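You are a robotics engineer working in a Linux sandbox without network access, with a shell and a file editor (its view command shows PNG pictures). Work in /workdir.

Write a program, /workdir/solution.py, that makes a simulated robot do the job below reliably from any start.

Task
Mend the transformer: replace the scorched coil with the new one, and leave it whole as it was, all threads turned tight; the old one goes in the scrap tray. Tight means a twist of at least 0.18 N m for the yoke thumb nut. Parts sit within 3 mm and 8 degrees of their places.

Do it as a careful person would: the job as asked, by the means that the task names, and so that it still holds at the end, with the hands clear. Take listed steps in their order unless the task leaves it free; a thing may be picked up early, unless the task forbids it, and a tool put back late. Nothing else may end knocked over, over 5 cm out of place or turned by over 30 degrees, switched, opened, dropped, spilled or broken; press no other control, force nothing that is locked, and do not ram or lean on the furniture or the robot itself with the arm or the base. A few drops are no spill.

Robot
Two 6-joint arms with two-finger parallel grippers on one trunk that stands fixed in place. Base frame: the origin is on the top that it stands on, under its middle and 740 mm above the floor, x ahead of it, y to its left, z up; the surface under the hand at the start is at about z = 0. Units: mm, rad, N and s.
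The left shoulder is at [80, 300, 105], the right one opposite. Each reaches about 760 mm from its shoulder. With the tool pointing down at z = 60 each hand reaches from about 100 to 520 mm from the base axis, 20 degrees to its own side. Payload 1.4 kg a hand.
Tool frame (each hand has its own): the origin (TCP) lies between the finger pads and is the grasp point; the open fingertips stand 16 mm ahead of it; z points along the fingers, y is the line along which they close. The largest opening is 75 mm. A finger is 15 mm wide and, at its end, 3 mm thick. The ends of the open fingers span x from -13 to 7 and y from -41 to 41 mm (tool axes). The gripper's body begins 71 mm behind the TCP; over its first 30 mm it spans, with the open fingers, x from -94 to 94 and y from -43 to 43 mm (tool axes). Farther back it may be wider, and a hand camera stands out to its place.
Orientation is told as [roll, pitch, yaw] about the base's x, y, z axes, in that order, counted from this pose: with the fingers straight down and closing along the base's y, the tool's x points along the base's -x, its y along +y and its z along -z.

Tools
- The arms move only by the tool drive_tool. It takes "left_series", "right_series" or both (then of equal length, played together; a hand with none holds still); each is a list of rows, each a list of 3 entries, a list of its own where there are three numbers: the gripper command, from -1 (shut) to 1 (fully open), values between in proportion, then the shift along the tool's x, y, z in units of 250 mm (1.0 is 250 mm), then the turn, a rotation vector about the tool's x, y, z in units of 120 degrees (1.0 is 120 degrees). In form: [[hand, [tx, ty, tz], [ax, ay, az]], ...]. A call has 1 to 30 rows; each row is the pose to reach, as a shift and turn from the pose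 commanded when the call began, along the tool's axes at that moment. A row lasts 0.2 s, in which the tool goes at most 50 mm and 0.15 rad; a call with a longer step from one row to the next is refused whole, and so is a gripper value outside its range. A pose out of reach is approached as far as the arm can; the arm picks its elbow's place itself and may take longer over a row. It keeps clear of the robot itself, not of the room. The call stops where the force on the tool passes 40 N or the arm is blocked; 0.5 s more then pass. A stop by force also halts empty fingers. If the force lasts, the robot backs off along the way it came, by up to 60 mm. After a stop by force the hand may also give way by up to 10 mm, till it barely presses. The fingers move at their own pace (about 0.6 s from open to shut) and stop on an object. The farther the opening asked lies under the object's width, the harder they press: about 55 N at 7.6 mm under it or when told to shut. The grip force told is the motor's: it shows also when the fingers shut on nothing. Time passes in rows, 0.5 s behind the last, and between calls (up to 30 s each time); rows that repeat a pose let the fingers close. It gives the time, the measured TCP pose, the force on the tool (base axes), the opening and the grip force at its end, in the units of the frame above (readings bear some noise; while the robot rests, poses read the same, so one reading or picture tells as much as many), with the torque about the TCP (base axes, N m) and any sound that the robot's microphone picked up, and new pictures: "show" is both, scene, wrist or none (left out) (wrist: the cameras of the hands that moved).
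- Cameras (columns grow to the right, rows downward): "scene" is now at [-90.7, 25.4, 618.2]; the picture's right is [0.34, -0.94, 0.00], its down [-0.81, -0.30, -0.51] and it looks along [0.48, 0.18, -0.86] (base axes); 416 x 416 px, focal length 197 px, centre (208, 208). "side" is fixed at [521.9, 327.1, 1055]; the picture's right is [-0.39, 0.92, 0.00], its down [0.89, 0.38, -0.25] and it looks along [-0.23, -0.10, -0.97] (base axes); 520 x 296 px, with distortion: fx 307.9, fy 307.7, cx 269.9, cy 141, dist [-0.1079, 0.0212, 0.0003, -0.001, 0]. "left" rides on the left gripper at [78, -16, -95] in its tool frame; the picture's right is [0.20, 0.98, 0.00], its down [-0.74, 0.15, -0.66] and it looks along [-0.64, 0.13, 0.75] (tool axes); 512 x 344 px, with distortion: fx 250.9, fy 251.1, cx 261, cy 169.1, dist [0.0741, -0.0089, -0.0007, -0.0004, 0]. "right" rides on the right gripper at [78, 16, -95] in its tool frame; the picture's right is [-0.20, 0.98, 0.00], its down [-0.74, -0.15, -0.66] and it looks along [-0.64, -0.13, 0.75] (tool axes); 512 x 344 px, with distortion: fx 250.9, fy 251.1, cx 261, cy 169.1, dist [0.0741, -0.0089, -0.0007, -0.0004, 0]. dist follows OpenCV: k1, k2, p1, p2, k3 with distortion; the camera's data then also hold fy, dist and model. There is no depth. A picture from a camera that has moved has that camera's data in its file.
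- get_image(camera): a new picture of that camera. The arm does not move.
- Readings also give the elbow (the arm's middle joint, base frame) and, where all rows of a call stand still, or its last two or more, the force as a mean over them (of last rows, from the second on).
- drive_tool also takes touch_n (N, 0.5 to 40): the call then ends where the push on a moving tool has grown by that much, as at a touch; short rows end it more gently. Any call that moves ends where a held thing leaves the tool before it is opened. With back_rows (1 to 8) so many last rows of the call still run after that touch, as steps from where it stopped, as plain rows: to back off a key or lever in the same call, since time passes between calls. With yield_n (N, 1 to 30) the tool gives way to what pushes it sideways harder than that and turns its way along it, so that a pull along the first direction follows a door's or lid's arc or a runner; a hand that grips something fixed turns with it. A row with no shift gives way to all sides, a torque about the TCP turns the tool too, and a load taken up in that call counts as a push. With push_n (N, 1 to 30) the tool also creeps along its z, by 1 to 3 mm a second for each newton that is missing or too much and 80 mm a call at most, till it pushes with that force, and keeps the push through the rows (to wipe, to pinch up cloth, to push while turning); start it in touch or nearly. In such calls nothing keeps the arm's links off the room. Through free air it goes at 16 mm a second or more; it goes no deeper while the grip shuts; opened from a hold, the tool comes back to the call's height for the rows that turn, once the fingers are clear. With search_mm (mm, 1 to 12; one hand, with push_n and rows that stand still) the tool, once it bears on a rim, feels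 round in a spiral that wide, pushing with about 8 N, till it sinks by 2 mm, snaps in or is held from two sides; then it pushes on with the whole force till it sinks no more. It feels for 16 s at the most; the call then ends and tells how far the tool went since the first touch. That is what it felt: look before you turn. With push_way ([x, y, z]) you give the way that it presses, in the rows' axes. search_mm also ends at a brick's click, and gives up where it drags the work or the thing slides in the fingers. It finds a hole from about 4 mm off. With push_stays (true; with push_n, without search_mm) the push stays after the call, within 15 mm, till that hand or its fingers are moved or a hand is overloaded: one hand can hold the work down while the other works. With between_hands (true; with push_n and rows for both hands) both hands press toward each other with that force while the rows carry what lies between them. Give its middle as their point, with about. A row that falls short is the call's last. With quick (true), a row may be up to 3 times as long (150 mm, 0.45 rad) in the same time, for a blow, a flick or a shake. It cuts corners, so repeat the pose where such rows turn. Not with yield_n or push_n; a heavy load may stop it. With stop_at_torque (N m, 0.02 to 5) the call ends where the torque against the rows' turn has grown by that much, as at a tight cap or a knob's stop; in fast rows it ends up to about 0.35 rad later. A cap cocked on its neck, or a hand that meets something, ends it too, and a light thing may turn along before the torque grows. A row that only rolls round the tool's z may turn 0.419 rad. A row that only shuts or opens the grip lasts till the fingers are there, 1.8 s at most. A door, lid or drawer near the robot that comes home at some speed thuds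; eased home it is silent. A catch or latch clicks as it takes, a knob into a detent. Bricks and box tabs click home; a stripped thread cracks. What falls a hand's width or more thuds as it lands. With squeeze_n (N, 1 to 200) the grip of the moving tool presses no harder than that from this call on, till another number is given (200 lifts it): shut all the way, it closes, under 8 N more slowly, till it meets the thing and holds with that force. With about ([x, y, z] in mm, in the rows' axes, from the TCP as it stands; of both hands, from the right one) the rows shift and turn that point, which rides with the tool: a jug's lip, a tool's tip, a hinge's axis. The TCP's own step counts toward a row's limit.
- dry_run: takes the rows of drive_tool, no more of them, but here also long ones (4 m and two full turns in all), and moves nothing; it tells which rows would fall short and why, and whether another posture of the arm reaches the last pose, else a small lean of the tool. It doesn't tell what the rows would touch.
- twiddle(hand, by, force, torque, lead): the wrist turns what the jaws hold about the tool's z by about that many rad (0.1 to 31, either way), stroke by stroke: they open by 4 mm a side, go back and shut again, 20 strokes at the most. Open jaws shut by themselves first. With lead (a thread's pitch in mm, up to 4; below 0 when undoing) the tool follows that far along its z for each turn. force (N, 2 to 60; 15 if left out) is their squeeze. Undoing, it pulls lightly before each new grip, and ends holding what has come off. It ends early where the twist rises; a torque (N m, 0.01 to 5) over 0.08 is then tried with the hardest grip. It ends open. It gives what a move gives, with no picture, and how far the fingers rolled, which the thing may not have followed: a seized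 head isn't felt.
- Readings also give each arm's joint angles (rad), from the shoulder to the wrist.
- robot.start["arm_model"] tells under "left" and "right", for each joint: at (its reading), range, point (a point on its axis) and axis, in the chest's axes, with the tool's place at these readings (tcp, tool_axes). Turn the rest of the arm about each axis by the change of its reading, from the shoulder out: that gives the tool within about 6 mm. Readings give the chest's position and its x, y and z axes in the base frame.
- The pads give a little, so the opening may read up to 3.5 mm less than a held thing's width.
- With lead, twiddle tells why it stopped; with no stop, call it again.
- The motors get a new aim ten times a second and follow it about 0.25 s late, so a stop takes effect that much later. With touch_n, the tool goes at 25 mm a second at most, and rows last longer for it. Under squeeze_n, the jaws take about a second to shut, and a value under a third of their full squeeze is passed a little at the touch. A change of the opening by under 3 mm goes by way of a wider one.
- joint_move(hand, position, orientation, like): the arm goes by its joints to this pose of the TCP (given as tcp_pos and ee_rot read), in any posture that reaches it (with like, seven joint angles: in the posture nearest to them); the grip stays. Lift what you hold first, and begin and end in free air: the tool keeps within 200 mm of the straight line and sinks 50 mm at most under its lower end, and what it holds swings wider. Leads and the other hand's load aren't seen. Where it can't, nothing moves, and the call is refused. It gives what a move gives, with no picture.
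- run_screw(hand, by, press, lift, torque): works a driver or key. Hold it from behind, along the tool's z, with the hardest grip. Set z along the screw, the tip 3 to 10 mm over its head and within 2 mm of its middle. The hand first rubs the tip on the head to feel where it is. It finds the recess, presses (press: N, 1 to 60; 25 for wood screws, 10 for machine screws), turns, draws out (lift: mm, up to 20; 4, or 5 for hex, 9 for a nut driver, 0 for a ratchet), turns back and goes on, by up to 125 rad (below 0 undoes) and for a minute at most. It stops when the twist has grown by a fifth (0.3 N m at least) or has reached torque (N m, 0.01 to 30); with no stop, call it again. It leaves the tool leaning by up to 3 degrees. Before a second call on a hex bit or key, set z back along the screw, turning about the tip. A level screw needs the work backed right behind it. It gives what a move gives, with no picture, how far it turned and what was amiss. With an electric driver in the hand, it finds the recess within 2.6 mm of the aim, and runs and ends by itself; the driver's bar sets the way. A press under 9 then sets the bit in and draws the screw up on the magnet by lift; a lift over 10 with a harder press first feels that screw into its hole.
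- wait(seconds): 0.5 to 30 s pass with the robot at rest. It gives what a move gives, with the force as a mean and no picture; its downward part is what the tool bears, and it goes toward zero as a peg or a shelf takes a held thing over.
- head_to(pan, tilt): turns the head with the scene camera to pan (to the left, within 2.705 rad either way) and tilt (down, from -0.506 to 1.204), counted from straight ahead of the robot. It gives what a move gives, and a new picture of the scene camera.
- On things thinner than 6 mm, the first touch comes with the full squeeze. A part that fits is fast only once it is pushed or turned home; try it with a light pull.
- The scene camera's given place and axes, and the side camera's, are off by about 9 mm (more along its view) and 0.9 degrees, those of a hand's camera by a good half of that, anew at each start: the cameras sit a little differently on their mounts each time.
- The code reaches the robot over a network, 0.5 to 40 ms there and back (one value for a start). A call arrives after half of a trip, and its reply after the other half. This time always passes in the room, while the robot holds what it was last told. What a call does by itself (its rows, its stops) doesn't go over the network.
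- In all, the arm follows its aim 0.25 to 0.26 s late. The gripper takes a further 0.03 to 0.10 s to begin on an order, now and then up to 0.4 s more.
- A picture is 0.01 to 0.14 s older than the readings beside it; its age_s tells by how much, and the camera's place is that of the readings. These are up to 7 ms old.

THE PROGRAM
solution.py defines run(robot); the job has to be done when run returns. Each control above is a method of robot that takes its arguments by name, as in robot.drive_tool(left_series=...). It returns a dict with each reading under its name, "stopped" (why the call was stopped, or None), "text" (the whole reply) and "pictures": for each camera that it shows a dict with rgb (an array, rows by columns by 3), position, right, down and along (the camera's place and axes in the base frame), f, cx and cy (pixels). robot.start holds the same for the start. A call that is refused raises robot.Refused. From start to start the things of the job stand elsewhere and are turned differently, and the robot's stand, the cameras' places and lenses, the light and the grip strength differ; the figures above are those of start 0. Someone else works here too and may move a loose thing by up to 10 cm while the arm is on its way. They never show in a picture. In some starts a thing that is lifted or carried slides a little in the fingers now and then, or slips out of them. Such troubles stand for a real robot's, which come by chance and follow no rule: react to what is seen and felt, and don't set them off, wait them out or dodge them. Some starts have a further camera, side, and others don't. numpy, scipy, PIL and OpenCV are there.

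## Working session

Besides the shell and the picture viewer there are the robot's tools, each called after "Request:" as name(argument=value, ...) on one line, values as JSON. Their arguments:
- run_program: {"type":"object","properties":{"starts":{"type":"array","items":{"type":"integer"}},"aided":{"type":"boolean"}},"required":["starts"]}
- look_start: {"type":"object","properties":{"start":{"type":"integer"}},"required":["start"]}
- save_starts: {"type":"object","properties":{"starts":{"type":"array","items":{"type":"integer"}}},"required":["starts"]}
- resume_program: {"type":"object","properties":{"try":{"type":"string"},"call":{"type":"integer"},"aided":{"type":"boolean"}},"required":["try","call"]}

Start 0 reads:
clock: 0.0
left_tcp_pos: [396.9, 295.9, 125.6]
left_ee_rot: [-0.005, 0.018, 0.002]
left_contact_force: [-0.3, 0.0, -0.3]
left_torque: [-0.03, 0.03, 0.01]
left_finger_gap: 74.9
left_grasp_force: 0.0
left_joint angles: [0.007, 0.447, 0.0, 1.278, 1.435, 1.566, 0.009]
left_elbow: [194.0, 299.0, 343.0]
right_tcp_pos: [309.0, -296.7, 181.9]
right_ee_rot: [0.009, -0.506, -0.003]
right_contact_force: [-0.4, 0.4, -0.4]
right_torque: [0.03, -0.01, -0.03]
right_finger_gap: 74.9
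right_grasp_force: 0.0
right_joint angles: [0.01, -0.363, 0.0, 1.927, 1.07, 1.569, 0.012]
right_elbow: [-14.0, -301.0, 352.0]
chest position: [-0.0, 0.0, 104.8]
chest axes: [[1.0, 0.0, 0.0], [0.0, 1.0, 0.0], [0.0, 0.0, 1.0]]
head pan, tilt: [0.353, 1.037]
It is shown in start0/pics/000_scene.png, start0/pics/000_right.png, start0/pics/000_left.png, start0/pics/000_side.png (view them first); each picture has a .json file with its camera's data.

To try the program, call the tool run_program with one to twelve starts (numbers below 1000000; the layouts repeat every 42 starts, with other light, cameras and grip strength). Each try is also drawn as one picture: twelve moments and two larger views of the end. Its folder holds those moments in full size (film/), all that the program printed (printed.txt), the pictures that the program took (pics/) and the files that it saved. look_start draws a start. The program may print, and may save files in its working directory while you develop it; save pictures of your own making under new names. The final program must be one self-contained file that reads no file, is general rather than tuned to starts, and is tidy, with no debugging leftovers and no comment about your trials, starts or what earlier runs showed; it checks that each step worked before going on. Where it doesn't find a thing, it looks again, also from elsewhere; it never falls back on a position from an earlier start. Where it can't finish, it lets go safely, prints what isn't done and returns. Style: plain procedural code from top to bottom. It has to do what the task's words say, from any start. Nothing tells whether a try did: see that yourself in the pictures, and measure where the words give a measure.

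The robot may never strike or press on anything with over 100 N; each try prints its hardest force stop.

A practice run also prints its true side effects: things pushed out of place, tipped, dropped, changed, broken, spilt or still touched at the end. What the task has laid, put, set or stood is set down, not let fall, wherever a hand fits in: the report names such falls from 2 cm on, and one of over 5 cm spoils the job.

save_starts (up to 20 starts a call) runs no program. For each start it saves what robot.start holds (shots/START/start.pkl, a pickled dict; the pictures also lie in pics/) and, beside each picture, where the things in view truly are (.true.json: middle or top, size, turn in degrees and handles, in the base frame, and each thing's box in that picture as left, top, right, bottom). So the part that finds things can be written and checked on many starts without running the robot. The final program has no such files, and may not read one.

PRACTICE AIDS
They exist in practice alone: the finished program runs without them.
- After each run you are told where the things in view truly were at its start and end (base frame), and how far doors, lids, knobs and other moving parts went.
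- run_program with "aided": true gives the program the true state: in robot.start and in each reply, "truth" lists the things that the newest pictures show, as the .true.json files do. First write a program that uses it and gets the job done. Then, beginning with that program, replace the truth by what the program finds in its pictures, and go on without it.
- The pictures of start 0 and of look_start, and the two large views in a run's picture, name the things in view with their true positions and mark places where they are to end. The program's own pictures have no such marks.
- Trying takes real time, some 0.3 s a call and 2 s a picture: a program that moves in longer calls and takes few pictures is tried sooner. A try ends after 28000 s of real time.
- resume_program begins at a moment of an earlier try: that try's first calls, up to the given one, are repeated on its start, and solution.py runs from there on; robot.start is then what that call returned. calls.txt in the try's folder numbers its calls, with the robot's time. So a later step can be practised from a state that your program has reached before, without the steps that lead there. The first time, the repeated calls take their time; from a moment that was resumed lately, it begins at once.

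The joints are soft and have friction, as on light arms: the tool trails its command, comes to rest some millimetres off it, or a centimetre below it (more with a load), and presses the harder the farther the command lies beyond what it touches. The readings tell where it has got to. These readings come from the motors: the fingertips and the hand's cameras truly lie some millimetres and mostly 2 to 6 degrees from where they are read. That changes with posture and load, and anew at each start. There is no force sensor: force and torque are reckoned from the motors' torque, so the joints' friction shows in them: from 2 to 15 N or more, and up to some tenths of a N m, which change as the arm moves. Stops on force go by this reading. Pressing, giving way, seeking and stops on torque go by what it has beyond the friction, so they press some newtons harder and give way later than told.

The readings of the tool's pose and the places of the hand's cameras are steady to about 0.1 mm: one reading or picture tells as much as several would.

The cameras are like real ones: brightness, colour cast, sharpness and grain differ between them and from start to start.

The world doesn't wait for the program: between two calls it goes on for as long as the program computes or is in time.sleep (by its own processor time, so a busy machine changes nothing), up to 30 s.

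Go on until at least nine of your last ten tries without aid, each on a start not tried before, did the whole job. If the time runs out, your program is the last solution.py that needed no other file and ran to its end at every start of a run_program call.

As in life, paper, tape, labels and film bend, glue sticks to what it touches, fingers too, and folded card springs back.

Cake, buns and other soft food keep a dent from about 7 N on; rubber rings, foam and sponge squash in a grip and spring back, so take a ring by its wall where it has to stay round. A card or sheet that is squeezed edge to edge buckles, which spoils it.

```bash
cd /workdir && ls -laR . | head -50 && for f in start0/pics/*.json; do echo $f; cat $f; echo; done; nproc; free -g; python3 -V
```

```text
.:
total 16
drwxr-xr-x  4 agent agent 4096 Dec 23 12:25 .
drwxr-xr-x 22 root  root  4096 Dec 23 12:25 ..
drwxr-xr-x  2 agent agent 4096 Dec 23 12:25 pics
drwxr-xr-x  3 agent agent 4096 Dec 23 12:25 start0

./pics:
total 8
drwxr-xr-x 2 agent agent 4096 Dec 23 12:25 .
drwxr-xr-x 4 agent agent 4096 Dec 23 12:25 ..

./start0:
total 12
drwxr-xr-x 3 agent agent 4096 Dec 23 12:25 .
drwxr-xr-x 4 agent agent 4096 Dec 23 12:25 ..
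drwxr-xr-x 2 agent agent 4096 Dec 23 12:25 pics

./start0/pics:
total 944
drwxr-xr-x 2 agent agent   4096 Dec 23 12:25 .
drwxr-xr-x 3 agent agent   4096 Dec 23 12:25 ..
-rw-r--r-- 1 agent agent    274 Jan  1  1970 000_left.json
-rw-r--r-- 1 agent agent 229611 Jan  1  1970 000_left.png
-rw-r--r-- 1 agent agent    273 Jan  1  1970 000_right.json
-rw-r--r-- 1 agent agent 193892 Jan  1  1970 000_right.png
-rw-r--r-- 1 agent agent    193 Jan  1  1970 000_scene.json
-rw-r--r-- 1 agent agent 276447 Jan  1  1970 000_scene.png
-rw-r--r-- 1 agent agent    274 Jan  1  1970 000_side.json
-rw-r--r-- 1 agent agent 230488 Jan  1  1970 000_side.png
start0/pics/000_left.json
{"position": [319.9, 280.3, 222.8], "right": [-0.2043, 0.9789, -0.002], "down": [0.7501, 0.1578, 0.6422], "along": [0.629, 0.1297, -0.7666], "f": 250.9, "cx": 261.0, "cy": 169.1, "fy": 251.1, "dist": [0.0741, -0.0089, -0.0007, -0.0004, 0], "model": "radial", "age_s": 0.026}
start0/pics/000_right.json
{"position": [194.9, -280.8, 227.3], "right": [0.1771, 0.9785, 0.1059], "down": [0.3278, -0.16, 0.9311], "along": [0.928, -0.1302, -0.349], "f": 250.9, "cx": 261.0, "cy": 169.1, "fy": 251.1, "dist": [0.0741, -0.0089, -0.0007, -0.0004, 0], "model": "radial", "age_s": 0.024}
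start0/pics/000_scene.json
{"position": [-90.7, 25.4, 618.2], "right": [0.3447, -0.9387, 0.0], "down": [-0.8083, -0.2968, -0.5086], "along": [0.4774, 0.1753, -0.861], "f": 197.4, "cx": 208.0, "cy": 208.0, "age_s": 0.028}
start0/pics/000_side.json
{"position": [521.9, 327.1, 1055.0], "right": [-0.3938, 0.9192, 0.0], "down": [0.8892, 0.3809, -0.2533], "along": [-0.2329, -0.0997, -0.9674], "f": 307.9, "cx": 269.9, "cy": 141.0, "fy": 307.7, "dist": [-0.1079, 0.0212, 0.0003, -0.001, 0], "model": "radial", "age_s": 0.049}
2
               total        used        free      shared  buff/cache   available
Mem:               3           0           3           0           0           3
Swap:              0           0           0
Python 3.13.15
```

View /workdir/start0/pics/000_scene.png

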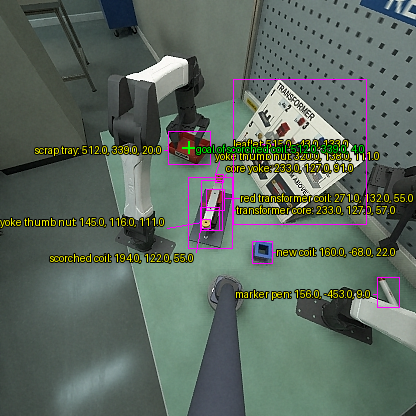

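View /workdir/start0/pics/000_right.png

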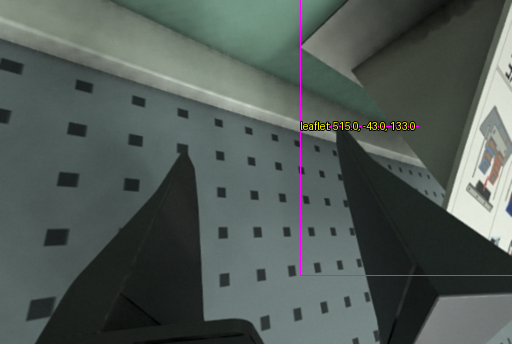

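View /workdir/start0/pics/000_left.png

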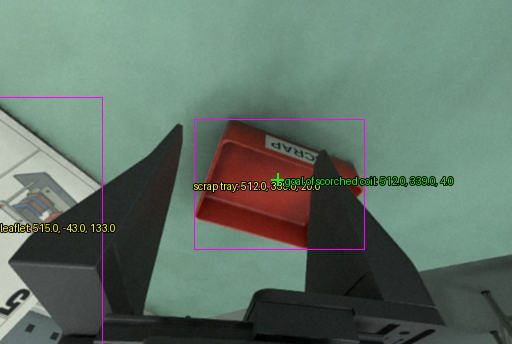

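View /workdir/start0/pics/000_side.png

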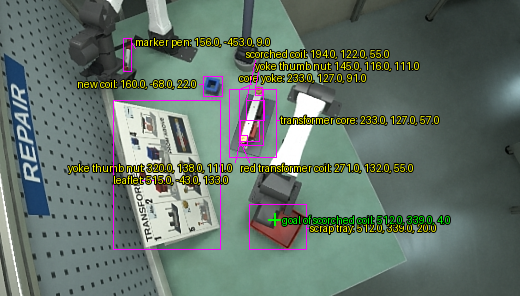

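Request:
save_starts(starts=[0,1,2,3,4,5,6,7,8,9,10,11,12,13,14,15,16,17,18,19])

```text
shots/0: start.pkl, pics/000_scene.true.json, pics/000_right.true.json, pics/000_left.true.json, pics/000_side.true.json
shots/1: start.pkl, pics/000_scene.true.json, pics/000_right.true.json, pics/000_left.true.json, pics/000_side.true.json
shots/2: start.pkl, pics/000_scene.true.json, pics/000_right.true.json, pics/000_left.true.json, pics/000_side.true.json
shots/3: start.pkl, pics/000_scene.true.json, pics/000_right.true.json, pics/000_left.true.json, pics/000_side.true.json
shots/4: start.pkl, pics/000_scene.true.json, pics/000_right.true.json, pics/000_left.true.json, pics/000_side.true.json
shots/5: start.pkl, pics/000_scene.true.json, pics/000_right.true.json, pics/000_left.true.json, pics/000_side.true.json
shots/6: start.pkl, pics/000_scene.true.json, pics/000_right.true.json, pics/000_left.true.json, pics/000_side.true.json
shots/7: start.pkl, pics/000_scene.true.json, pics/000_right.true.json, pics/000_left.true.json, pics/000_side.true.json
shots/8: start.pkl, pics/000_scene.true.json, pics/000_right.true.json, pics/000_left.true.json, pics/000_side.true.json
shots/9: start.pkl, pics/000_scene.true.json, pics/000_right.true.json, pics/000_left.true.json, pics/000_side.true.json
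shots/10: start.pkl, pics/000_scene.true.json, pics/000_right.true.json, pics/000_left.true.json, pics/000_side.true.json
shots/11: start.pkl, pics/000_scene.true.json, pics/000_right.true.json, pics/000_left.true.json, pics/000_side.true.json
shots/12: start.pkl, pics/000_scene.true.json, pics/000_right.true.json, pics/000_left.true.json, pics/000_side.true.json
shots/13: start.pkl, pics/000_scene.true.json, pics/000_right.true.json, pics/000_left.true.json, pics/000_side.true.json
shots/14: start.pkl, pics/000_scene.true.json, pics/000_right.true.json, pics/000_left.true.json, pics/000_side.true.json
shots/15: start.pkl, pics/000_scene.true.json, pics/000_right.true.json, pics/000_left.true.json, pics/000_side.true.json
shots/16: start.pkl, pics/000_scene.true.json, pics/000_right.true.json, pics/000_left.true.json, pics/000_side.true.json
shots/17: start.pkl, pics/000_scene.true.json, pics/000_right.true.json, pics/000_left.true.json, pics/000_side.true.json
shots/18: start.pkl, pics/000_scene.true.json, pics/000_right.true.json, pics/000_left.true.json, pics/000_side.true.json
shots/19: start.pkl, pics/000_scene.true.json, pics/000_right.true.json, pics/000_left.true.json, pics/000_side.true.json
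```

Request:
look_start(start=1)

```text
clock: 0.0
left_tcp_pos: [299.4, 243.1, 129.0]
left_ee_rot: [-0.003, 0.009, -0.002]
left_contact_force: [-0.4, -0.1, -0.3]
left_torque: [0.02, -0.01, 0.02]
left_finger_gap: 75.0
left_grasp_force: 0.1
left_joint angles: [0.194, 0.07, 0.0, 1.738, 1.339, 1.566, 0.194]
left_elbow: [98.0, 292.9, 368.1]
right_tcp_pos: [304.1, -295.6, 181.4]
right_ee_rot: [0.017, -0.497, -0.012]
right_contact_force: [-0.5, -0.2, -0.9]
right_torque: [0.03, 0.08, -0.04]
right_finger_gap: 75.0
right_grasp_force: 0.1
right_joint angles: [0.01, -0.374, 0.0, 1.934, 1.084, 1.564, 0.019]
right_elbow: [-16.1, -301.0, 351.1]
chest position: [0.0, -0.1, 104.9]
chest axes: [[1.0, 0.0, 0.0], [0.0, 1.0, 0.0], [0.0, 0.0, 1.0]]
head pan, tilt: [0.267, 0.997]
pictures: runs/002_start1/pics/000_scene.png, runs/002_start1/pics/000_right.png, runs/002_start1/pics/000_left.png, runs/002_start1/pics/000_side.png
```

Request:
save_starts(starts=[20,21,22,23,24,25,26,27,28,29,30,31,32,33,34,35,36,37,38,39])

```text
shots/20: start.pkl, pics/000_scene.true.json, pics/000_right.true.json, pics/000_left.true.json, pics/000_side.true.json
shots/21: start.pkl, pics/000_scene.true.json, pics/000_right.true.json, pics/000_left.true.json, pics/000_side.true.json
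shots/22: start.pkl, pics/000_scene.true.json, pics/000_right.true.json, pics/000_left.true.json, pics/000_side.true.json
start 23: the simulator could not run this start; take another
shots/24: start.pkl, pics/000_scene.true.json, pics/000_right.true.json, pics/000_left.true.json, pics/000_side.true.json
shots/25: start.pkl, pics/000_scene.true.json, pics/000_right.true.json, pics/000_left.true.json, pics/000_side.true.json
shots/26: start.pkl, pics/000_scene.true.json, pics/000_right.true.json, pics/000_left.true.json, pics/000_side.true.json
shots/27: start.pkl, pics/000_scene.true.json, pics/000_right.true.json, pics/000_left.true.json, pics/000_side.true.json
shots/28: start.pkl, pics/000_scene.true.json, pics/000_right.true.json, pics/000_left.true.json, pics/000_side.true.json
shots/29: start.pkl, pics/000_scene.true.json, pics/000_right.true.json, pics/000_left.true.json, pics/000_side.true.json
shots/30: start.pkl, pics/000_scene.true.json, pics/000_right.true.json, pics/000_left.true.json, pics/000_side.true.json
shots/31: start.pkl, pics/000_scene.true.json, pics/000_right.true.json, pics/000_left.true.json, pics/000_side.true.json
shots/32: start.pkl, pics/000_scene.true.json, pics/000_right.true.json, pics/000_left.true.json, pics/000_side.true.json
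shots/33: start.pkl, pics/000_scene.true.json, pics/000_right.true.json, pics/000_left.true.json, pics/000_side.true.json
shots/34: start.pkl, pics/000_scene.true.json, pics/000_right.true.json, pics/000_left.true.json, pics/000_side.true.json
shots/35: start.pkl, pics/000_scene.true.json, pics/000_right.true.json, pics/000_left.true.json, pics/000_side.true.json
shots/36: start.pkl, pics/000_scene.true.json, pics/000_right.true.json, pics/000_left.true.json, pics/000_side.true.json
shots/37: start.pkl, pics/000_scene.true.json, pics/000_right.true.json, pics/000_left.true.json, pics/000_side.true.json
shots/38: start.pkl, pics/000_scene.true.json, pics/000_right.true.json, pics/000_left.true.json, pics/000_side.true.json
shots/39: start.pkl, pics/000_scene.true.json, pics/000_right.true.json, pics/000_left.true.json, pics/000_side.true.json
```

```bash
cd /workdir && ls shots/0 shots/0/pics; cat shots/0/pics/000_scene.true.json; python3 -c "
import pickle
d=pickle.load(open('shots/0/start.pkl','rb'))
for k,v in d.items():
    if k=='pictures':
        for c,p in v.items(): print(c,{a:(b if a!='rgb' else b.shape) for a,b in p.items()})
    else: print(k,':',v)
"
```

```text
shots/0:
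pics
start.pkl

shots/0/pics:
000_left.json
000_left.png
000_left.true.json
000_right.json
000_right.png
000_right.true.json
000_scene.json
000_scene.png
000_scene.true.json
000_side.json
000_side.png
000_side.true.json
{"time_s": 0.0, "things": [{"name": "transformer core", "centre": [233.0, 127.0, 57.0], "size": [220.0, 110.0, 114.0], "yaw": -173.0, "tilt": 0, "foot_top_z": [0.0, 114.0], "box": [188, 177, 232, 248]}, {"name": "red transformer coil", "centre": [271.0, 132.0, 55.0], "size": [50.0, 50.0, 44.0], "yaw": -173.0, "tilt": 0, "foot_top_z": [33.0, 77.0], "box": [206, 189, 224, 210]}, {"name": "new coil", "centre": [160.0, -68.0, 22.0], "size": [50.0, 50.0, 44.0], "yaw": 10.0, "tilt": 0, "foot_top_z": [0.0, 44.0], "box": [252, 241, 272, 263]}, {"name": "core yoke", "centre": [233.0, 127.0, 91.0], "size": [200.0, 28.0, 24.0], "yaw": -173.0, "tilt": 0, "foot_top_z": [79.0, 103.0], "box": [201, 180, 222, 230]}, {"name": "yoke thumb nut", "centre": [320.0, 138.0, 111.0], "size": [26.0, 26.0, 16.0], "yaw": -173.0, "tilt": 0, "foot_top_z": [103.0, 119.0], "box": [215, 174, 223, 182]}, {"name": "yoke thumb nut", "centre": [145.0, 116.0, 111.0], "size": [26.0, 26.0, 16.0], "yaw": -173.0, "tilt": 0, "foot_top_z": [103.0, 119.0], "box": [201, 219, 210, 228]}, {"name": "scorched coil", "centre": [194.0, 122.0, 55.0], "size": [50.0, 50.0, 44.0], "yaw": -173.0, "tilt": 0, "foot_top_z": [33.0, 77.0], "box": [200, 207, 219, 230]}, {"name": "scrap tray", "top": [512.0, 339.0, 4.0], "size": [140.0, 110.0], "yaw": -98.0}, {"name": "scrap tray", "centre": [512.0, 339.0, 20.0], "size": [150.0, 120.0, 40.0], "yaw": -98.0, "tilt": 0, "foot_top_z": [0.0, 40.0], "box": [168, 131, 210, 164]}, {"name": "marker pen", "centre": [156.0, -453.0, 9.0], "size": [135.0, 20.0, 18.0], "yaw": -155.0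, "tilt": 0, "foot_top_z": [0.0, 18.0], "box": [377, 277, 399, 307]}, {"name": "leaflet", "centre": [515.0, -43.0, 133.0], "size": [420.0, 193.0, 265.0], "yaw": -138.0, "tilt": 0, "foot_top_z": [0.0, 265.0], "box": [233, 79, 366, 224]}]}stopped : None
text : clock: 0.0
left_tcp_pos: [396.9, 295.9, 125.6]
left_ee_rot: [-0.005, 0.018, 0.002]
left_contact_force: [-0.3, 0.0, -0.3]
left_torque: [-0.03, 0.03, 0.01]
left_finger_gap: 74.9
left_grasp_force: 0.0
left_joint angles: [0.007, 0.447, 0.0, 1.278, 1.435, 1.566, 0.009]
left_elbow: [194.0, 299.0, 343.0]
right_tcp_pos: [309.0, -296.7, 181.9]
right_ee_rot: [0.009, -0.506, -0.003]
right_contact_force: [-0.4, 0.4, -0.4]
right_torque: [0.03, -0.01, -0.03]
right_finger_gap: 74.9
right_grasp_force: 0.0
right_joint angles: [0.01, -0.363, 0.0, 1.927, 1.07, 1.569, 0.012]
right_elbow: [-14.0, -301.0, 352.0]
chest position: [-0.0, 0.0, 104.8]
chest axes: [[1.0, 0.0, 0.0], [0.0, 1.0, 0.0], [0.0, 0.0, 1.0]]
head pan, tilt: [0.353, 1.037]
clock : 0.0
left_tcp_pos : [396.9, 295.9, 125.6]
left_ee_rot : [-0.005, 0.018, 0.002]
left_contact_force : [-0.3, 0.0, -0.3]
left_torque : [-0.03, 0.03, 0.01]
left_finger_gap : 74.9
left_grasp_force : 0.0
left_joint angles : [0.007, 0.447, 0.0, 1.278, 1.435, 1.566, 0.009]
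left_elbow : [194.0, 299.0, 343.0]
right_tcp_pos : [309.0, -296.7, 181.9]
right_ee_rot : [0.009, -0.506, -0.003]
right_contact_force : [-0.4, 0.4, -0.4]
right_torque : [0.03, -0.01, -0.03]
right_finger_gap : 74.9
right_grasp_force : 0.0
right_joint angles : [0.01, -0.363, 0.0, 1.927, 1.07, 1.569, 0.012]
right_elbow : [-14.0, -301.0, 352.0]
chest position : [-0.0, 0.0, 104.8]
chest axes : [[1.0, 0.0, 0.0], [0.0, 1.0, 0.0], [0.0, 0.0, 1.0]]
head pan, tilt : [0.353, 1.037]
scene {'position': array([-90.7,  25.4, 618.2]), 'right': array([ 0.3447, -0.9387,  0.    ]), 'down': array([-0.8083, -0.2968, -0.5086]), 'along': array([ 0.4774,  0.1753, -0.861 ]), 'f': 197.4, 'cx': 208.0, 'cy': 208.0, 'age_s': 0.028, 'rgb': (416, 416, 3)}
right {'position': array([ 194.9, -280.8,  227.3]), 'right': array([0.1771, 0.9785, 0.1059]), 'down': array([ 0.3278, -0.16  ,  0.9311]), 'along': array([ 0.928 , -0.1302, -0.349 ]), 'f': 250.9, 'cx': 261.0, 'cy': 169.1, 'fy': 251.1, 'dist': array([ 0.0741, -0.0089, -0.0007, -0.0004,  0.    ]), 'model': 'radial', 'age_s': 0.024, 'rgb': (344, 512, 3)}
left {'position': array([319.9, 280.3, 222.8]), 'right': array([-0.2043,  0.9789, -0.002 ]), 'down': array([0.7501, 0.1578, 0.6422]), 'along': array([ 0.629 ,  0.1297, -0.7666]), 'f': 250.9, 'cx': 261.0, 'cy': 169.1, 'fy': 251.1, 'dist': array([ 0.0741, -0.0089, -0.0007, -0.0004,  0.    ]), 'model': 'radial', 'age_s': 0.026, 'rgb': (344, 512, 3)}
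side {'position': array([ 521.9,  327.1, 1055. ]), 'right': array([-0.3938,  0.9192,  0.    ]), 'down': array([ 0.8892,  0.3809, -0.2533]), 'along': array([-0.2329, -0.0997, -0.9674]), 'f': 307.9, 'cx': 269.9, 'cy': 141.0, 'fy': 307.7, 'dist': array([-0.1079,  0.0212,  0.0003, -0.001 ,  0.    ]), 'model': 'radial', 'age_s': 0.049, 'rgb': (296, 520, 3)}
arm_model : {'left': {'at': [0.00768, 0.44611, 0.0, 1.2781, 1.43518, 1.56486, 0.0089], 'range': [[-2.58309, 3.01942], [-1.53589, 2.05949], [0.0, 0.0], [0.03491, 3.05433], [-1.53589, 1.53589], [0.03491, 3.10669], [-2.05949, 2.05949]], 'point': [[60.0, 300.0, -40.9], [80.0, 299.8, 0.0], [80.0, 299.8, 0.0], [193.9, 298.9, 238.2], [445.2, 297.0, 260.0], [483.4, 296.7, 185.3], [443.2, 296.8, 150.8]], 'axis': [[0.0, 0.0, -1.0], [0.0077, 1.0, 0.0], [0.0, 0.0, 0.0], [0.0077, 1.0, 0.0], [0.0077, 1.0, 0.0], [0.9998, -0.0077, -0.0178], [0.0179, 0.0058, 0.9998]], 'slides': [False, False, False, False, False, False, False], 'tcp': [396.9, 296.0, 20.6], 'tool_axes': [[-0.9998, -0.0012, 0.0179], [-0.0013, 1.0, -0.0058], [-0.0179, -0.0058, -0.9998]]}, 'right': {'at': [0.0096, -0.36233, 0.0, 1.92719, 1.07041, 1.5687, 0.01169], 'range': [[-2.58309, 3.01942], [-1.53589, 2.05949], [0.0, 0.0], [0.03491, 3.05433], [-1.53589, 1.53589], [0.03491, 3.10669], [-2.05949, 2.05949]], 'point': [[60.0, -300.0, -40.9], [80.0, -299.8, 0.0], [80.0, -299.8, 0.0], [-13.6, -300.7, 246.9], [231.0, -298.3, 308.4], [301.5, -297.7, 262.8], [284.1, -297.8, 212.8]], 'axis': [[0.0, 0.0, 1.0], [-0.0097, 1.0, 0.0], [0.0, 0.0, 0.0], [-0.0097, 1.0, 0.0], [-0.0097, 1.0, 0.0], [-0.8745, -0.0085, -0.485], [0.485, 0.0067, -0.8745]], 'slides': [False, False, False, False, False, False, False], 'tcp': [309.1, -296.7, 76.9], 'tool_axes': [[-0.8745, 0.0033, -0.485], [-0.0004, 1.0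, 0.0074], [0.485, 0.0067, -0.8745]]}}
```

```bash
cd /workdir && mkdir -p dev && cat > dev/summ.py <<'E'
import json,glob,pickle,numpy as np
for s in range(42):
    try: d=pickle.load(open(f'shots/{s}/start.pkl','rb'))
    except: continue
    th={}
    for f in glob.glob(f'shots/{s}/pics/*.true.json'):
        for t in json.load(open(f))['things']:
            if 'centre' in t: th[(t['name'],tuple(t['centre']))]=t
    print('==',s,list(d['pictures']),d['left_tcp_pos'],d['right_tcp_pos'],d['head pan, tilt'], d['chest position'])
    for k,t in sorted(th.items()):
        print('   ',t['name'],t['centre'],t['size'],t['yaw'])
E
python3 dev/summ.py | head -230
```

```text
== 0 ['scene', 'right', 'left', 'side'] [396.9, 295.9, 125.6] [309.0, -296.7, 181.9] [0.353, 1.037] [-0.0, 0.0, 104.8]
    core yoke [233.0, 127.0, 91.0] [200.0, 28.0, 24.0] -173.0
    leaflet [515.0, -43.0, 133.0] [420.0, 193.0, 265.0] -138.0
    marker pen [156.0, -453.0, 9.0] [135.0, 20.0, 18.0] -155.0
    new coil [160.0, -68.0, 22.0] [50.0, 50.0, 44.0] 10.0
    red transformer coil [271.0, 132.0, 55.0] [50.0, 50.0, 44.0] -173.0
    scorched coil [194.0, 122.0, 55.0] [50.0, 50.0, 44.0] -173.0
    scrap tray [512.0, 339.0, 20.0] [150.0, 120.0, 40.0] -98.0
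    transformer core [233.0, 127.0, 57.0] [220.0, 110.0, 114.0] -173.0
    yoke thumb nut [145.0, 116.0, 111.0] [26.0, 26.0, 16.0] -173.0
    yoke thumb nut [320.0, 138.0, 111.0] [26.0, 26.0, 16.0] -173.0
== 1 ['scene', 'right', 'left', 'side'] [299.4, 243.1, 129.0] [304.1, -295.6, 181.4] [0.267, 0.997] [0.0, -0.1, 104.9]
    core yoke [245.0, 205.0, 91.0] [200.0, 28.0, 24.0] -112.0
    leaflet [438.0, -123.0, 133.0] [420.0, 193.0, 265.0] -124.0
    marker pen [191.0, -417.0, 9.0] [135.0, 20.0, 18.0] -155.0
    new coil [395.0, 154.0, 22.0] [50.0, 50.0, 44.0] 66.0
    red transformer coil [260.0, 241.0, 55.0] [50.0, 50.0, 44.0] -112.0
    scorched coil [230.0, 169.0, 55.0] [50.0, 50.0, 44.0] -112.0
    scrap tray [602.0, 325.0, 20.0] [150.0, 120.0, 40.0] -171.0
    transformer core [245.0, 205.0, 57.0] [220.0, 110.0, 114.0] -112.0
    yoke thumb nut [211.0, 123.0, 111.0] [26.0, 26.0, 16.0] -112.0
    yoke thumb nut [278.0, 286.0, 111.0] [26.0, 26.0, 16.0] -112.0Traceback (most recent call last):
  File "/workdir/dev/summ.py", line 9, in <module>
    print('==',s,list(d['pictures']),d['left_tcp_pos'],d['right_tcp_pos'],d['head pan, tilt'], d['chest position'])
                                                                          ~^^^^^^^^^^^^^^^^^^
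KeyError: 'head pan, tilt'
```

Request:
save_starts(starts=[40,41,65])

```text
shots/40: start.pkl, pics/000_scene.true.json, pics/000_right.true.json, pics/000_left.true.json, pics/000_side.true.json
shots/41: start.pkl, pics/000_scene.true.json, pics/000_right.true.json, pics/000_left.true.json, pics/000_side.true.json
start 65: the simulator could not run this start; take another
```

```bash
cd /workdir && cat > dev/summ.py <<'E'
import json,glob,pickle,numpy as np
for s in range(42):
    try: d=pickle.load(open(f'shots/{s}/start.pkl','rb'))
    except: continue
    th={}
    for f in glob.glob(f'shots/{s}/pics/*.true.json'):
        for t in json.load(open(f))['things']:
            if 'centre' in t: th[(t['name'],tuple(t['centre']))]=t
    print('==',s,list(d['pictures'])[3:],d['left_tcp_pos'],d['right_tcp_pos'],d.get('head pan, tilt'), d['pictures']['scene']['position'],d['pictures']['scene']['f'])
    o=''
    for k,t in sorted(th.items()):
        if t['name'] in('core yoke','yoke thumb nut'):continue
        o+=' %s %d,%d,%d;'%(t['name'].replace('transformer ','').replace(' coil',''),t['centre'][0],t['centre'][1],t['yaw'])
    print(o)
E
python3 dev/summ.py; cat shots/*/pics/*.true.json | python3 -c "
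import sys,re,collections
s=sys.stdin.read()
print(collections.Counter(re.findall(r'\"name\": \"([^\"]*)\", \"centre\": \[[^]]*\], \"size\": (\[[^]]*\])',s)))"
```

```text
== 0 ['side'] [396.9, 295.9, 125.6] [309.0, -296.7, 181.9] [0.353, 1.037] [-90.7  25.4 618.2] 197.4
 leaflet 515,-43,-138; marker pen 156,-453,-155; new 160,-68,10; red 271,132,-173; scorched 194,122,-173; scrap tray 512,339,-98; core 233,127,-173;
== 1 ['side'] [299.4, 243.1, 129.0] [304.1, -295.6, 181.4] [0.267, 0.997] [-85.9  20.3 621.2] 199.5
 leaflet 438,-123,-124; marker pen 191,-417,-155; new 395,154,66; red 260,241,-112; scorched 230,169,-112; scrap tray 602,325,-171; core 245,205,-112;
== 2 ['side'] [397.3, 295.8, 124.1] [308.9, -296.8, 181.7] None [-105.  -427.9  724.1] 409.6
 leaflet 519,-63,-138; marker pen 191,-417,-155; new 432,81,108; red 250,142,174; scorched 173,151,174; scrap tray 467,410,-126; core 212,146,174;
== 3 ['side'] [396.5, 295.8, 128.5] [307.4, -296.5, 293.3] None [-536.   149.3  481.8] 372.7
 leaflet 465,-81,-145; new 205,-59,130; red 248,167,-124; scorched 204,102,-124; scrap tray 458,215,-138; core 226,134,-124;
== 4 ['side'] [396.6, 296.3, 124.8] [309.1, -297.3, 182.0] None [-236.2  152.2  916.5] 327.4
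 leaflet 541,-47,-140; marker pen 191,-417,-155; new 376,179,-164; red 229,41,-96; scorched 222,-36,-96; scrap tray 432,400,-120; core 225,2,-96;
== 5 ['side'] [395.5, 296.2, 145.6] [397.1, -295.9, 120.3] None [-728.  1087.8 1105.8] 571.5
 leaflet 506,113,-80; marker pen 580,-410,-110; new 329,-221,11; red 179,136,-67; scorched 210,64,-67; scrap tray 205,375,-83; core 195,100,-67;
== 6 ['side'] [396.1, 296.3, 130.0] [388.2, -219.1, 130.9] None [ -88.2 -228.7  789.7] 482.6
 leaflet 488,-23,-135; marker pen 191,-417,-155; new 257,-179,49; red 347,181,150; scorched 279,220,150; scrap tray 471,318,-137; core 313,200,150;
== 7 ['side'] [397.8, 296.4, 113.0] [299.1, -243.4, 125.6] None [ 257.7 -353.3  875.5] 454.3
 leaflet 554,-8,-126; marker pen 191,-417,-155; new 319,-160,-77; red 333,100,-171; scorched 256,88,-171; scrap tray 540,347,-106; core 294,94,-171;
== 8 ['side'] [399.6, 296.2, 120.6] [397.1, -296.6, 120.7] None [465.8 922.5 827.5] 453.2
 leaflet 533,214,-90; marker pen 580,-210,-110; new 366,80,100; red 268,359,-37; scorched 330,312,-37; scrap tray 386,588,-87; core 299,335,-37;
== 9 ['side'] [397.3, 296.1, 125.3] [308.7, -296.5, 181.6] None [-339.2  135.5  736.5] 466.9
 leaflet 529,-47,-139; new 132,-49,-148; red 339,106,-159; scorched 266,78,-159; scrap tray 432,283,-128; core 302,92,-159;
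== 10 ['side'] [396.6, 296.2, 126.1] [308.3, -296.8, 181.9] None [  27.1 -426.8  799.3] 528.4
 leaflet 484,-53,-136; marker pen 191,-417,-155; new 153,22,-43; red 381,210,-168; scorched 305,194,-168; scrap tray 488,384,-134; core 343,202,-168;
== 11 ['side'] [387.8, 220.9, 124.2] [396.8, -295.7, 125.0] [-0.101, 0.981] [-82.4  -7.9 622.5] 187.3
 leaflet 584,-95,-46; new 577,-428,-70; red 352,-200,-25; scorched 423,-232,-25; scrap tray 194,-37,-63; core 388,-216,-25;
== 12 ['side'] [396.6, 295.7, 115.4] [397.2, -295.5, 120.7] None [ -18.3 -381.2  908.1] 446.7
 leaflet 558,50,-90; marker pen 580,-410,-110; new 358,146,-30; red 224,101,-173; scorched 147,91,-173; scrap tray 213,398,-79; core 186,96,-173;
== 13 ['side'] [399.3, 295.4, 141.6] [309.2, -295.9, 181.6] None [-321.8   79.2  796.9] 351.5
 leaflet 520,-39,-136; marker pen 191,-417,-155; new 182,71,130; red 334,179,165; scorched 259,199,165; scrap tray 520,351,-147; core 297,189,165;
== 14 ['side'] [396.8, 295.9, 131.3] [309.7, -300.1, 181.5] None [-393.7   16.8  710.5] 377.5
 leaflet 494,-108,-136; marker pen 191,-417,-155; new 259,-93,-171; red 458,148,-136; scorched 402,93,-136; scrap tray 260,185,-160; core 430,121,-136;
== 15 ['side'] [397.3, 295.6, 117.3] [395.7, -296.8, 122.8] None [-248.3 -451.5  795.7] 571.5
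 leaflet 548,8,-90; marker pen 580,-410,-110; new 226,111,-31; red 369,170,-92; scorched 367,92,-92; scrap tray 414,381,-109; core 368,131,-92;
== 16 ['side'] [397.6, 295.7, 118.8] [387.0, -221.6, 124.6] None [  61.5 -506.2  696.6] 441.0
 leaflet 455,-18,-137; marker pen 191,-417,-155; new 100,-103,117; red 257,121,-150; scorched 189,82,-150; scrap tray 540,370,-102; core 223,102,-150;
== 17 ['side'] [395.8, 296.4, 115.6] [397.8, -296.6, 120.7] None [-300.1  442.   700.9] 363.6
 leaflet 506,-296,-93; marker pen 530,-660,-110; new 230,-449,77; red 252,-184,-96; scorched 244,-262,-96; scrap tray 219,147,-93; core 248,-223,-96;
== 18 ['side'] [189.3, 622.4, 129.8] [399.3, -295.7, 127.3] None [ 512.8 -586.4  773. ] 571.5
 marker pen 580,-210,-110; new 283,128,46; red 266,361,-114; scorched 234,290,-114; scrap tray 390,579,-78; core 250,325,-114;
== 19 ['side'] [396.6, 296.2, 114.4] [398.0, -296.0, 119.9] None [ 377.1 -598.   722.4] 436.1
 leaflet 560,-4,-89; marker pen 580,-410,-110; new 262,-243,32; red 289,136,-36; scorched 352,91,-36; scrap tray 266,338,-86; core 321,113,-36;
== 20 ['side'] [396.9, 296.6, 122.6] [308.8, -295.7, 181.5] None [ 184.7 -399.   878.4] 486.4
 leaflet 485,-101,-131; marker pen 191,-417,-155; new 119,82,-114; red 337,59,-126; scorched 291,-3,-126; scrap tray 448,228,-168; core 314,28,-126;
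== 21 ['side'] [395.3, 296.9, 122.6] [299.1, -241.2, 120.4] [0.206, 1.089] [-91.7  14.2 614.5] 170.7
 leaflet 426,-32,-138; marker pen 120,-417,-155; new 17,-113,-16; red 264,199,-91; scorched 263,121,-91; scrap tray 377,351,-140; core 263,160,-91;
== 22 ['side'] [305.7, 296.6, 117.7] [398.0, -295.7, 120.5] None [215.6 788.3 965.2] 410.1
 leaflet 480,258,-91; marker pen 480,-210,-110; new 266,93,-46; red 250,313,-78; scorched 266,237,-78; scrap tray 197,583,-115; core 258,275,-78;
== 24 ['side'] [398.4, 296.0, 110.2] [309.5, -295.3, 180.7] None [1036.1  455.2  645.3] 374.7
 leaflet 491,-104,-133; marker pen 191,-417,-155; new 139,31,178; red 379,180,-169; scorched 302,164,-169; scrap tray 463,378,-125; core 340,172,-169;
== 25 ['side'] [396.5, 296.1, 125.6] [296.5, -243.6, 127.0] None [869.8 337.5 762.4] 444.4
 leaflet 533,-12,-129; marker pen 191,-417,-155; new 132,-124,168; red 269,101,-178; scorched 191,99,-178; scrap tray 453,328,-171; core 230,100,-178;
== 26 ['side'] [394.7, 296.7, 121.4] [298.1, -243.6, 127.0] None [-361.    95.3  690.1] 405.6
 leaflet 568,-38,-136; marker pen 191,-417,-155; new 215,-44,20; red 337,194,-152; scorched 268,157,-152; scrap tray 555,248,-146; core 303,176,-152;
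== 27 ['side'] [397.3, 296.3, 125.1] [298.6, -242.8, 122.6] None [-444.7  -22.9  607. ] 369.7
 leaflet 421,-7,-129; marker pen 120,-417,-155; new 121,-60,106; red 266,205,-116; scorched 232,135,-116; scrap tray 451,371,-123; core 249,170,-116;
== 28 ['side'] [395.5, 295.9, 144.9] [299.4, -242.9, 294.3] None [ 145.3 -337.3  883.2] 494.5
 leaflet 486,-17,-127; marker pen 156,-382,-155; new 151,61,30; red 350,204,-172; scorched 273,194,-172; scrap tray 559,349,-140; core 311,199,-172;
== 29 ['side'] [397.0, 295.7, 115.0] [397.3, -296.2, 120.7] None [-231.8 -405.1  828.4] 467.1
 leaflet 560,174,-94; marker pen 580,-310,-110; new 334,-170,16; red 240,185,-44; scorched 296,131,-44; scrap tray 310,469,-119; core 268,158,-44;
== 30 ['side'] [397.0, 295.6, 125.3] [306.5, -296.4, 294.3] None [458.9 868.9 637.1] 507.9
 leaflet 457,-57,-131; marker pen 191,-417,-155; new 226,-64,-147; red 270,150,-148; scorched 203,108,-148; scrap tray 457,285,-158; core 237,129,-148;
== 31 ['side'] [396.7, 295.7, 125.2] [307.6, -296.2, 181.2] None [-166.6 -221.4  833.7] 513.1
 leaflet 405,-94,-109; new 248,68,-112; red 332,227,-78; scorched 348,151,-78; scrap tray 591,225,-141; core 340,188,-78;
== 32 ['side'] [397.5, 295.3, 109.0] [388.6, -219.8, 122.0] None [-320.2   43.4  674.7] 397.3
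 leaflet 595,22,-143; marker pen 191,-417,-155; new 164,-100,51; red 301,107,-126; scorched 256,43,-126; scrap tray 451,263,-180; core 279,75,-126;
== 33 ['side'] [396.2, 295.7, 130.7] [298.9, -242.7, 294.4] None [-578.1  219.1 1042.8] 571.5
 leaflet 453,-25,-138; marker pen 120,-417,-155; new 255,-1,70; red 233,167,-134; scorched 179,111,-134; scrap tray 457,339,-112; core 206,139,-134;
== 34 ['side'] [396.2, 295.8, 127.6] [300.4, -244.2, 293.0] None [865.5 348.4 863.1] 362.7
 leaflet 444,-66,-133; marker pen 156,-382,-155; new 226,-45,145; red 212,127,-148; scorched 147,85,-148; scrap tray 441,380,-104; core 180,106,-148;
== 35 ['side'] [397.8, 295.7, 120.9] [302.7, -296.8, 178.5] None [-457.8  101.3  671.9] 358.3
 leaflet 510,-83,-132; marker pen 191,-417,-155; new 274,-41,-144; red 288,220,-109; scorched 263,146,-109; scrap tray 583,295,-169; core 276,183,-109;
== 36 ['side'] [395.9, 296.2, 117.5] [387.0, -220.8, 122.8] [0.073, 0.812] [-71.4   6.5 636.6] 156.9
 leaflet 542,43,-143; marker pen 191,-417,-155; new 300,-146,57; red 310,179,-140; scorched 250,129,-140; scrap tray 485,372,-132; core 280,154,-140;
== 37 ['side'] [396.3, 296.0, 131.7] [299.9, -242.1, 292.8] [0.429, 0.944] [-86.8  33.4 625.3] 209.2
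 leaflet 450,-72,-136; marker pen 156,-382,-155; new 369,105,75; red 276,282,-97; scorched 267,205,-97; scrap tray 531,371,-109; core 272,243,-97;
== 38 ['side'] [396.3, 296.2, 126.5] [387.6, -220.2, 130.8] [0.141, 1.007] [-82.8  11.  617.2] 164.3
 leaflet 502,-21,-140; marker pen 191,-417,-155; new 222,-149,-176; red 369,192,-150; scorched 302,154,-150; scrap tray 538,374,-108; core 336,173,-150;
== 39 ['side'] [397.1, 295.9, 128.3] [309.2, -296.5, 181.8] [0.483, 1.033] [-94.4  34.5 618.5] 201.0
 leaflet 490,-98,-136; marker pen 191,-417,-155; new 400,71,130; red 332,214,-161; scorched 259,189,-161; scrap tray 465,362,-134; core 296,202,-161;
== 40 ['side'] [396.0, 295.8, 114.8] [396.6, -296.0, 120.4] None [-239.7 -424.7  806.4] 488.1
 leaflet 575,23,-92; marker pen 580,-310,-110; new 236,67,-76; red 340,273,-99; scorched 327,196,-99; scrap tray 369,487,-79; core 333,235,-99;
== 41 ['side'] [397.4, 296.1, 119.5] [302.6, -242.7, 288.8] None [-467.5  131.2  683. ] 360.5
 leaflet 352,-69,-140; new 243,98,-166; red 176,206,-127; scorched 129,144,-127; scrap tray 484,326,-125; core 152,175,-127;
Counter({('yoke thumb nut', '[26.0, 26.0, 16.0]'): 328, ('transformer core', '[220.0, 110.0, 114.0]'): 164, ('red transformer coil', '[50.0, 50.0, 44.0]'): 164, ('new coil', '[50.0, 50.0, 44.0]'): 164, ('core yoke', '[200.0, 28.0, 24.0]'): 164, ('scorched coil', '[50.0, 50.0, 44.0]'): 164, ('scrap tray', '[150.0, 120.0, 40.0]'): 164, ('leaflet', '[420.0, 193.0, 265.0]'): 160, ('marker pen', '[135.0, 20.0, 18.0]'): 144})
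```

```bash
cd /workdir && cat > dev/mont.py <<'E'
import pickle,sys,cv2,numpy as np
cam=sys.argv[1]; a,b=int(sys.argv[2]),int(sys.argv[3])
ims=[]
for s in range(a,b):
    try: d=pickle.load(open(f'shots/{s}/start.pkl','rb'))
    except: continue
    im=d['pictures'][cam]['rgb'][:,:,::-1].copy()
    h,w=im.shape[:2]; k=480/max(h,w)
    im=cv2.resize(im,None,fx=k,fy=k,interpolation=cv2.INTER_AREA)
    c=np.zeros((400 if cam=='scene' else 330,480,3),np.uint8); hh=min(c.shape[0],im.shape[0]); c[:hh,:im.shape[1]]=im[:hh]
    cv2.putText(c,f'{s} {w}x{h}',(5,20),0,0.6,(0,255,255),2)
    ims.append(c)
while len(ims)%4: ims.append(ims[0]*0)
cv2.imwrite('dev/m.png',np.vstack([np.hstack(ims[i:i+4]) for i in range(0,len(ims),4)]))
E
python3 dev/mont.py scene 0 16
```

```text
(no output)
```

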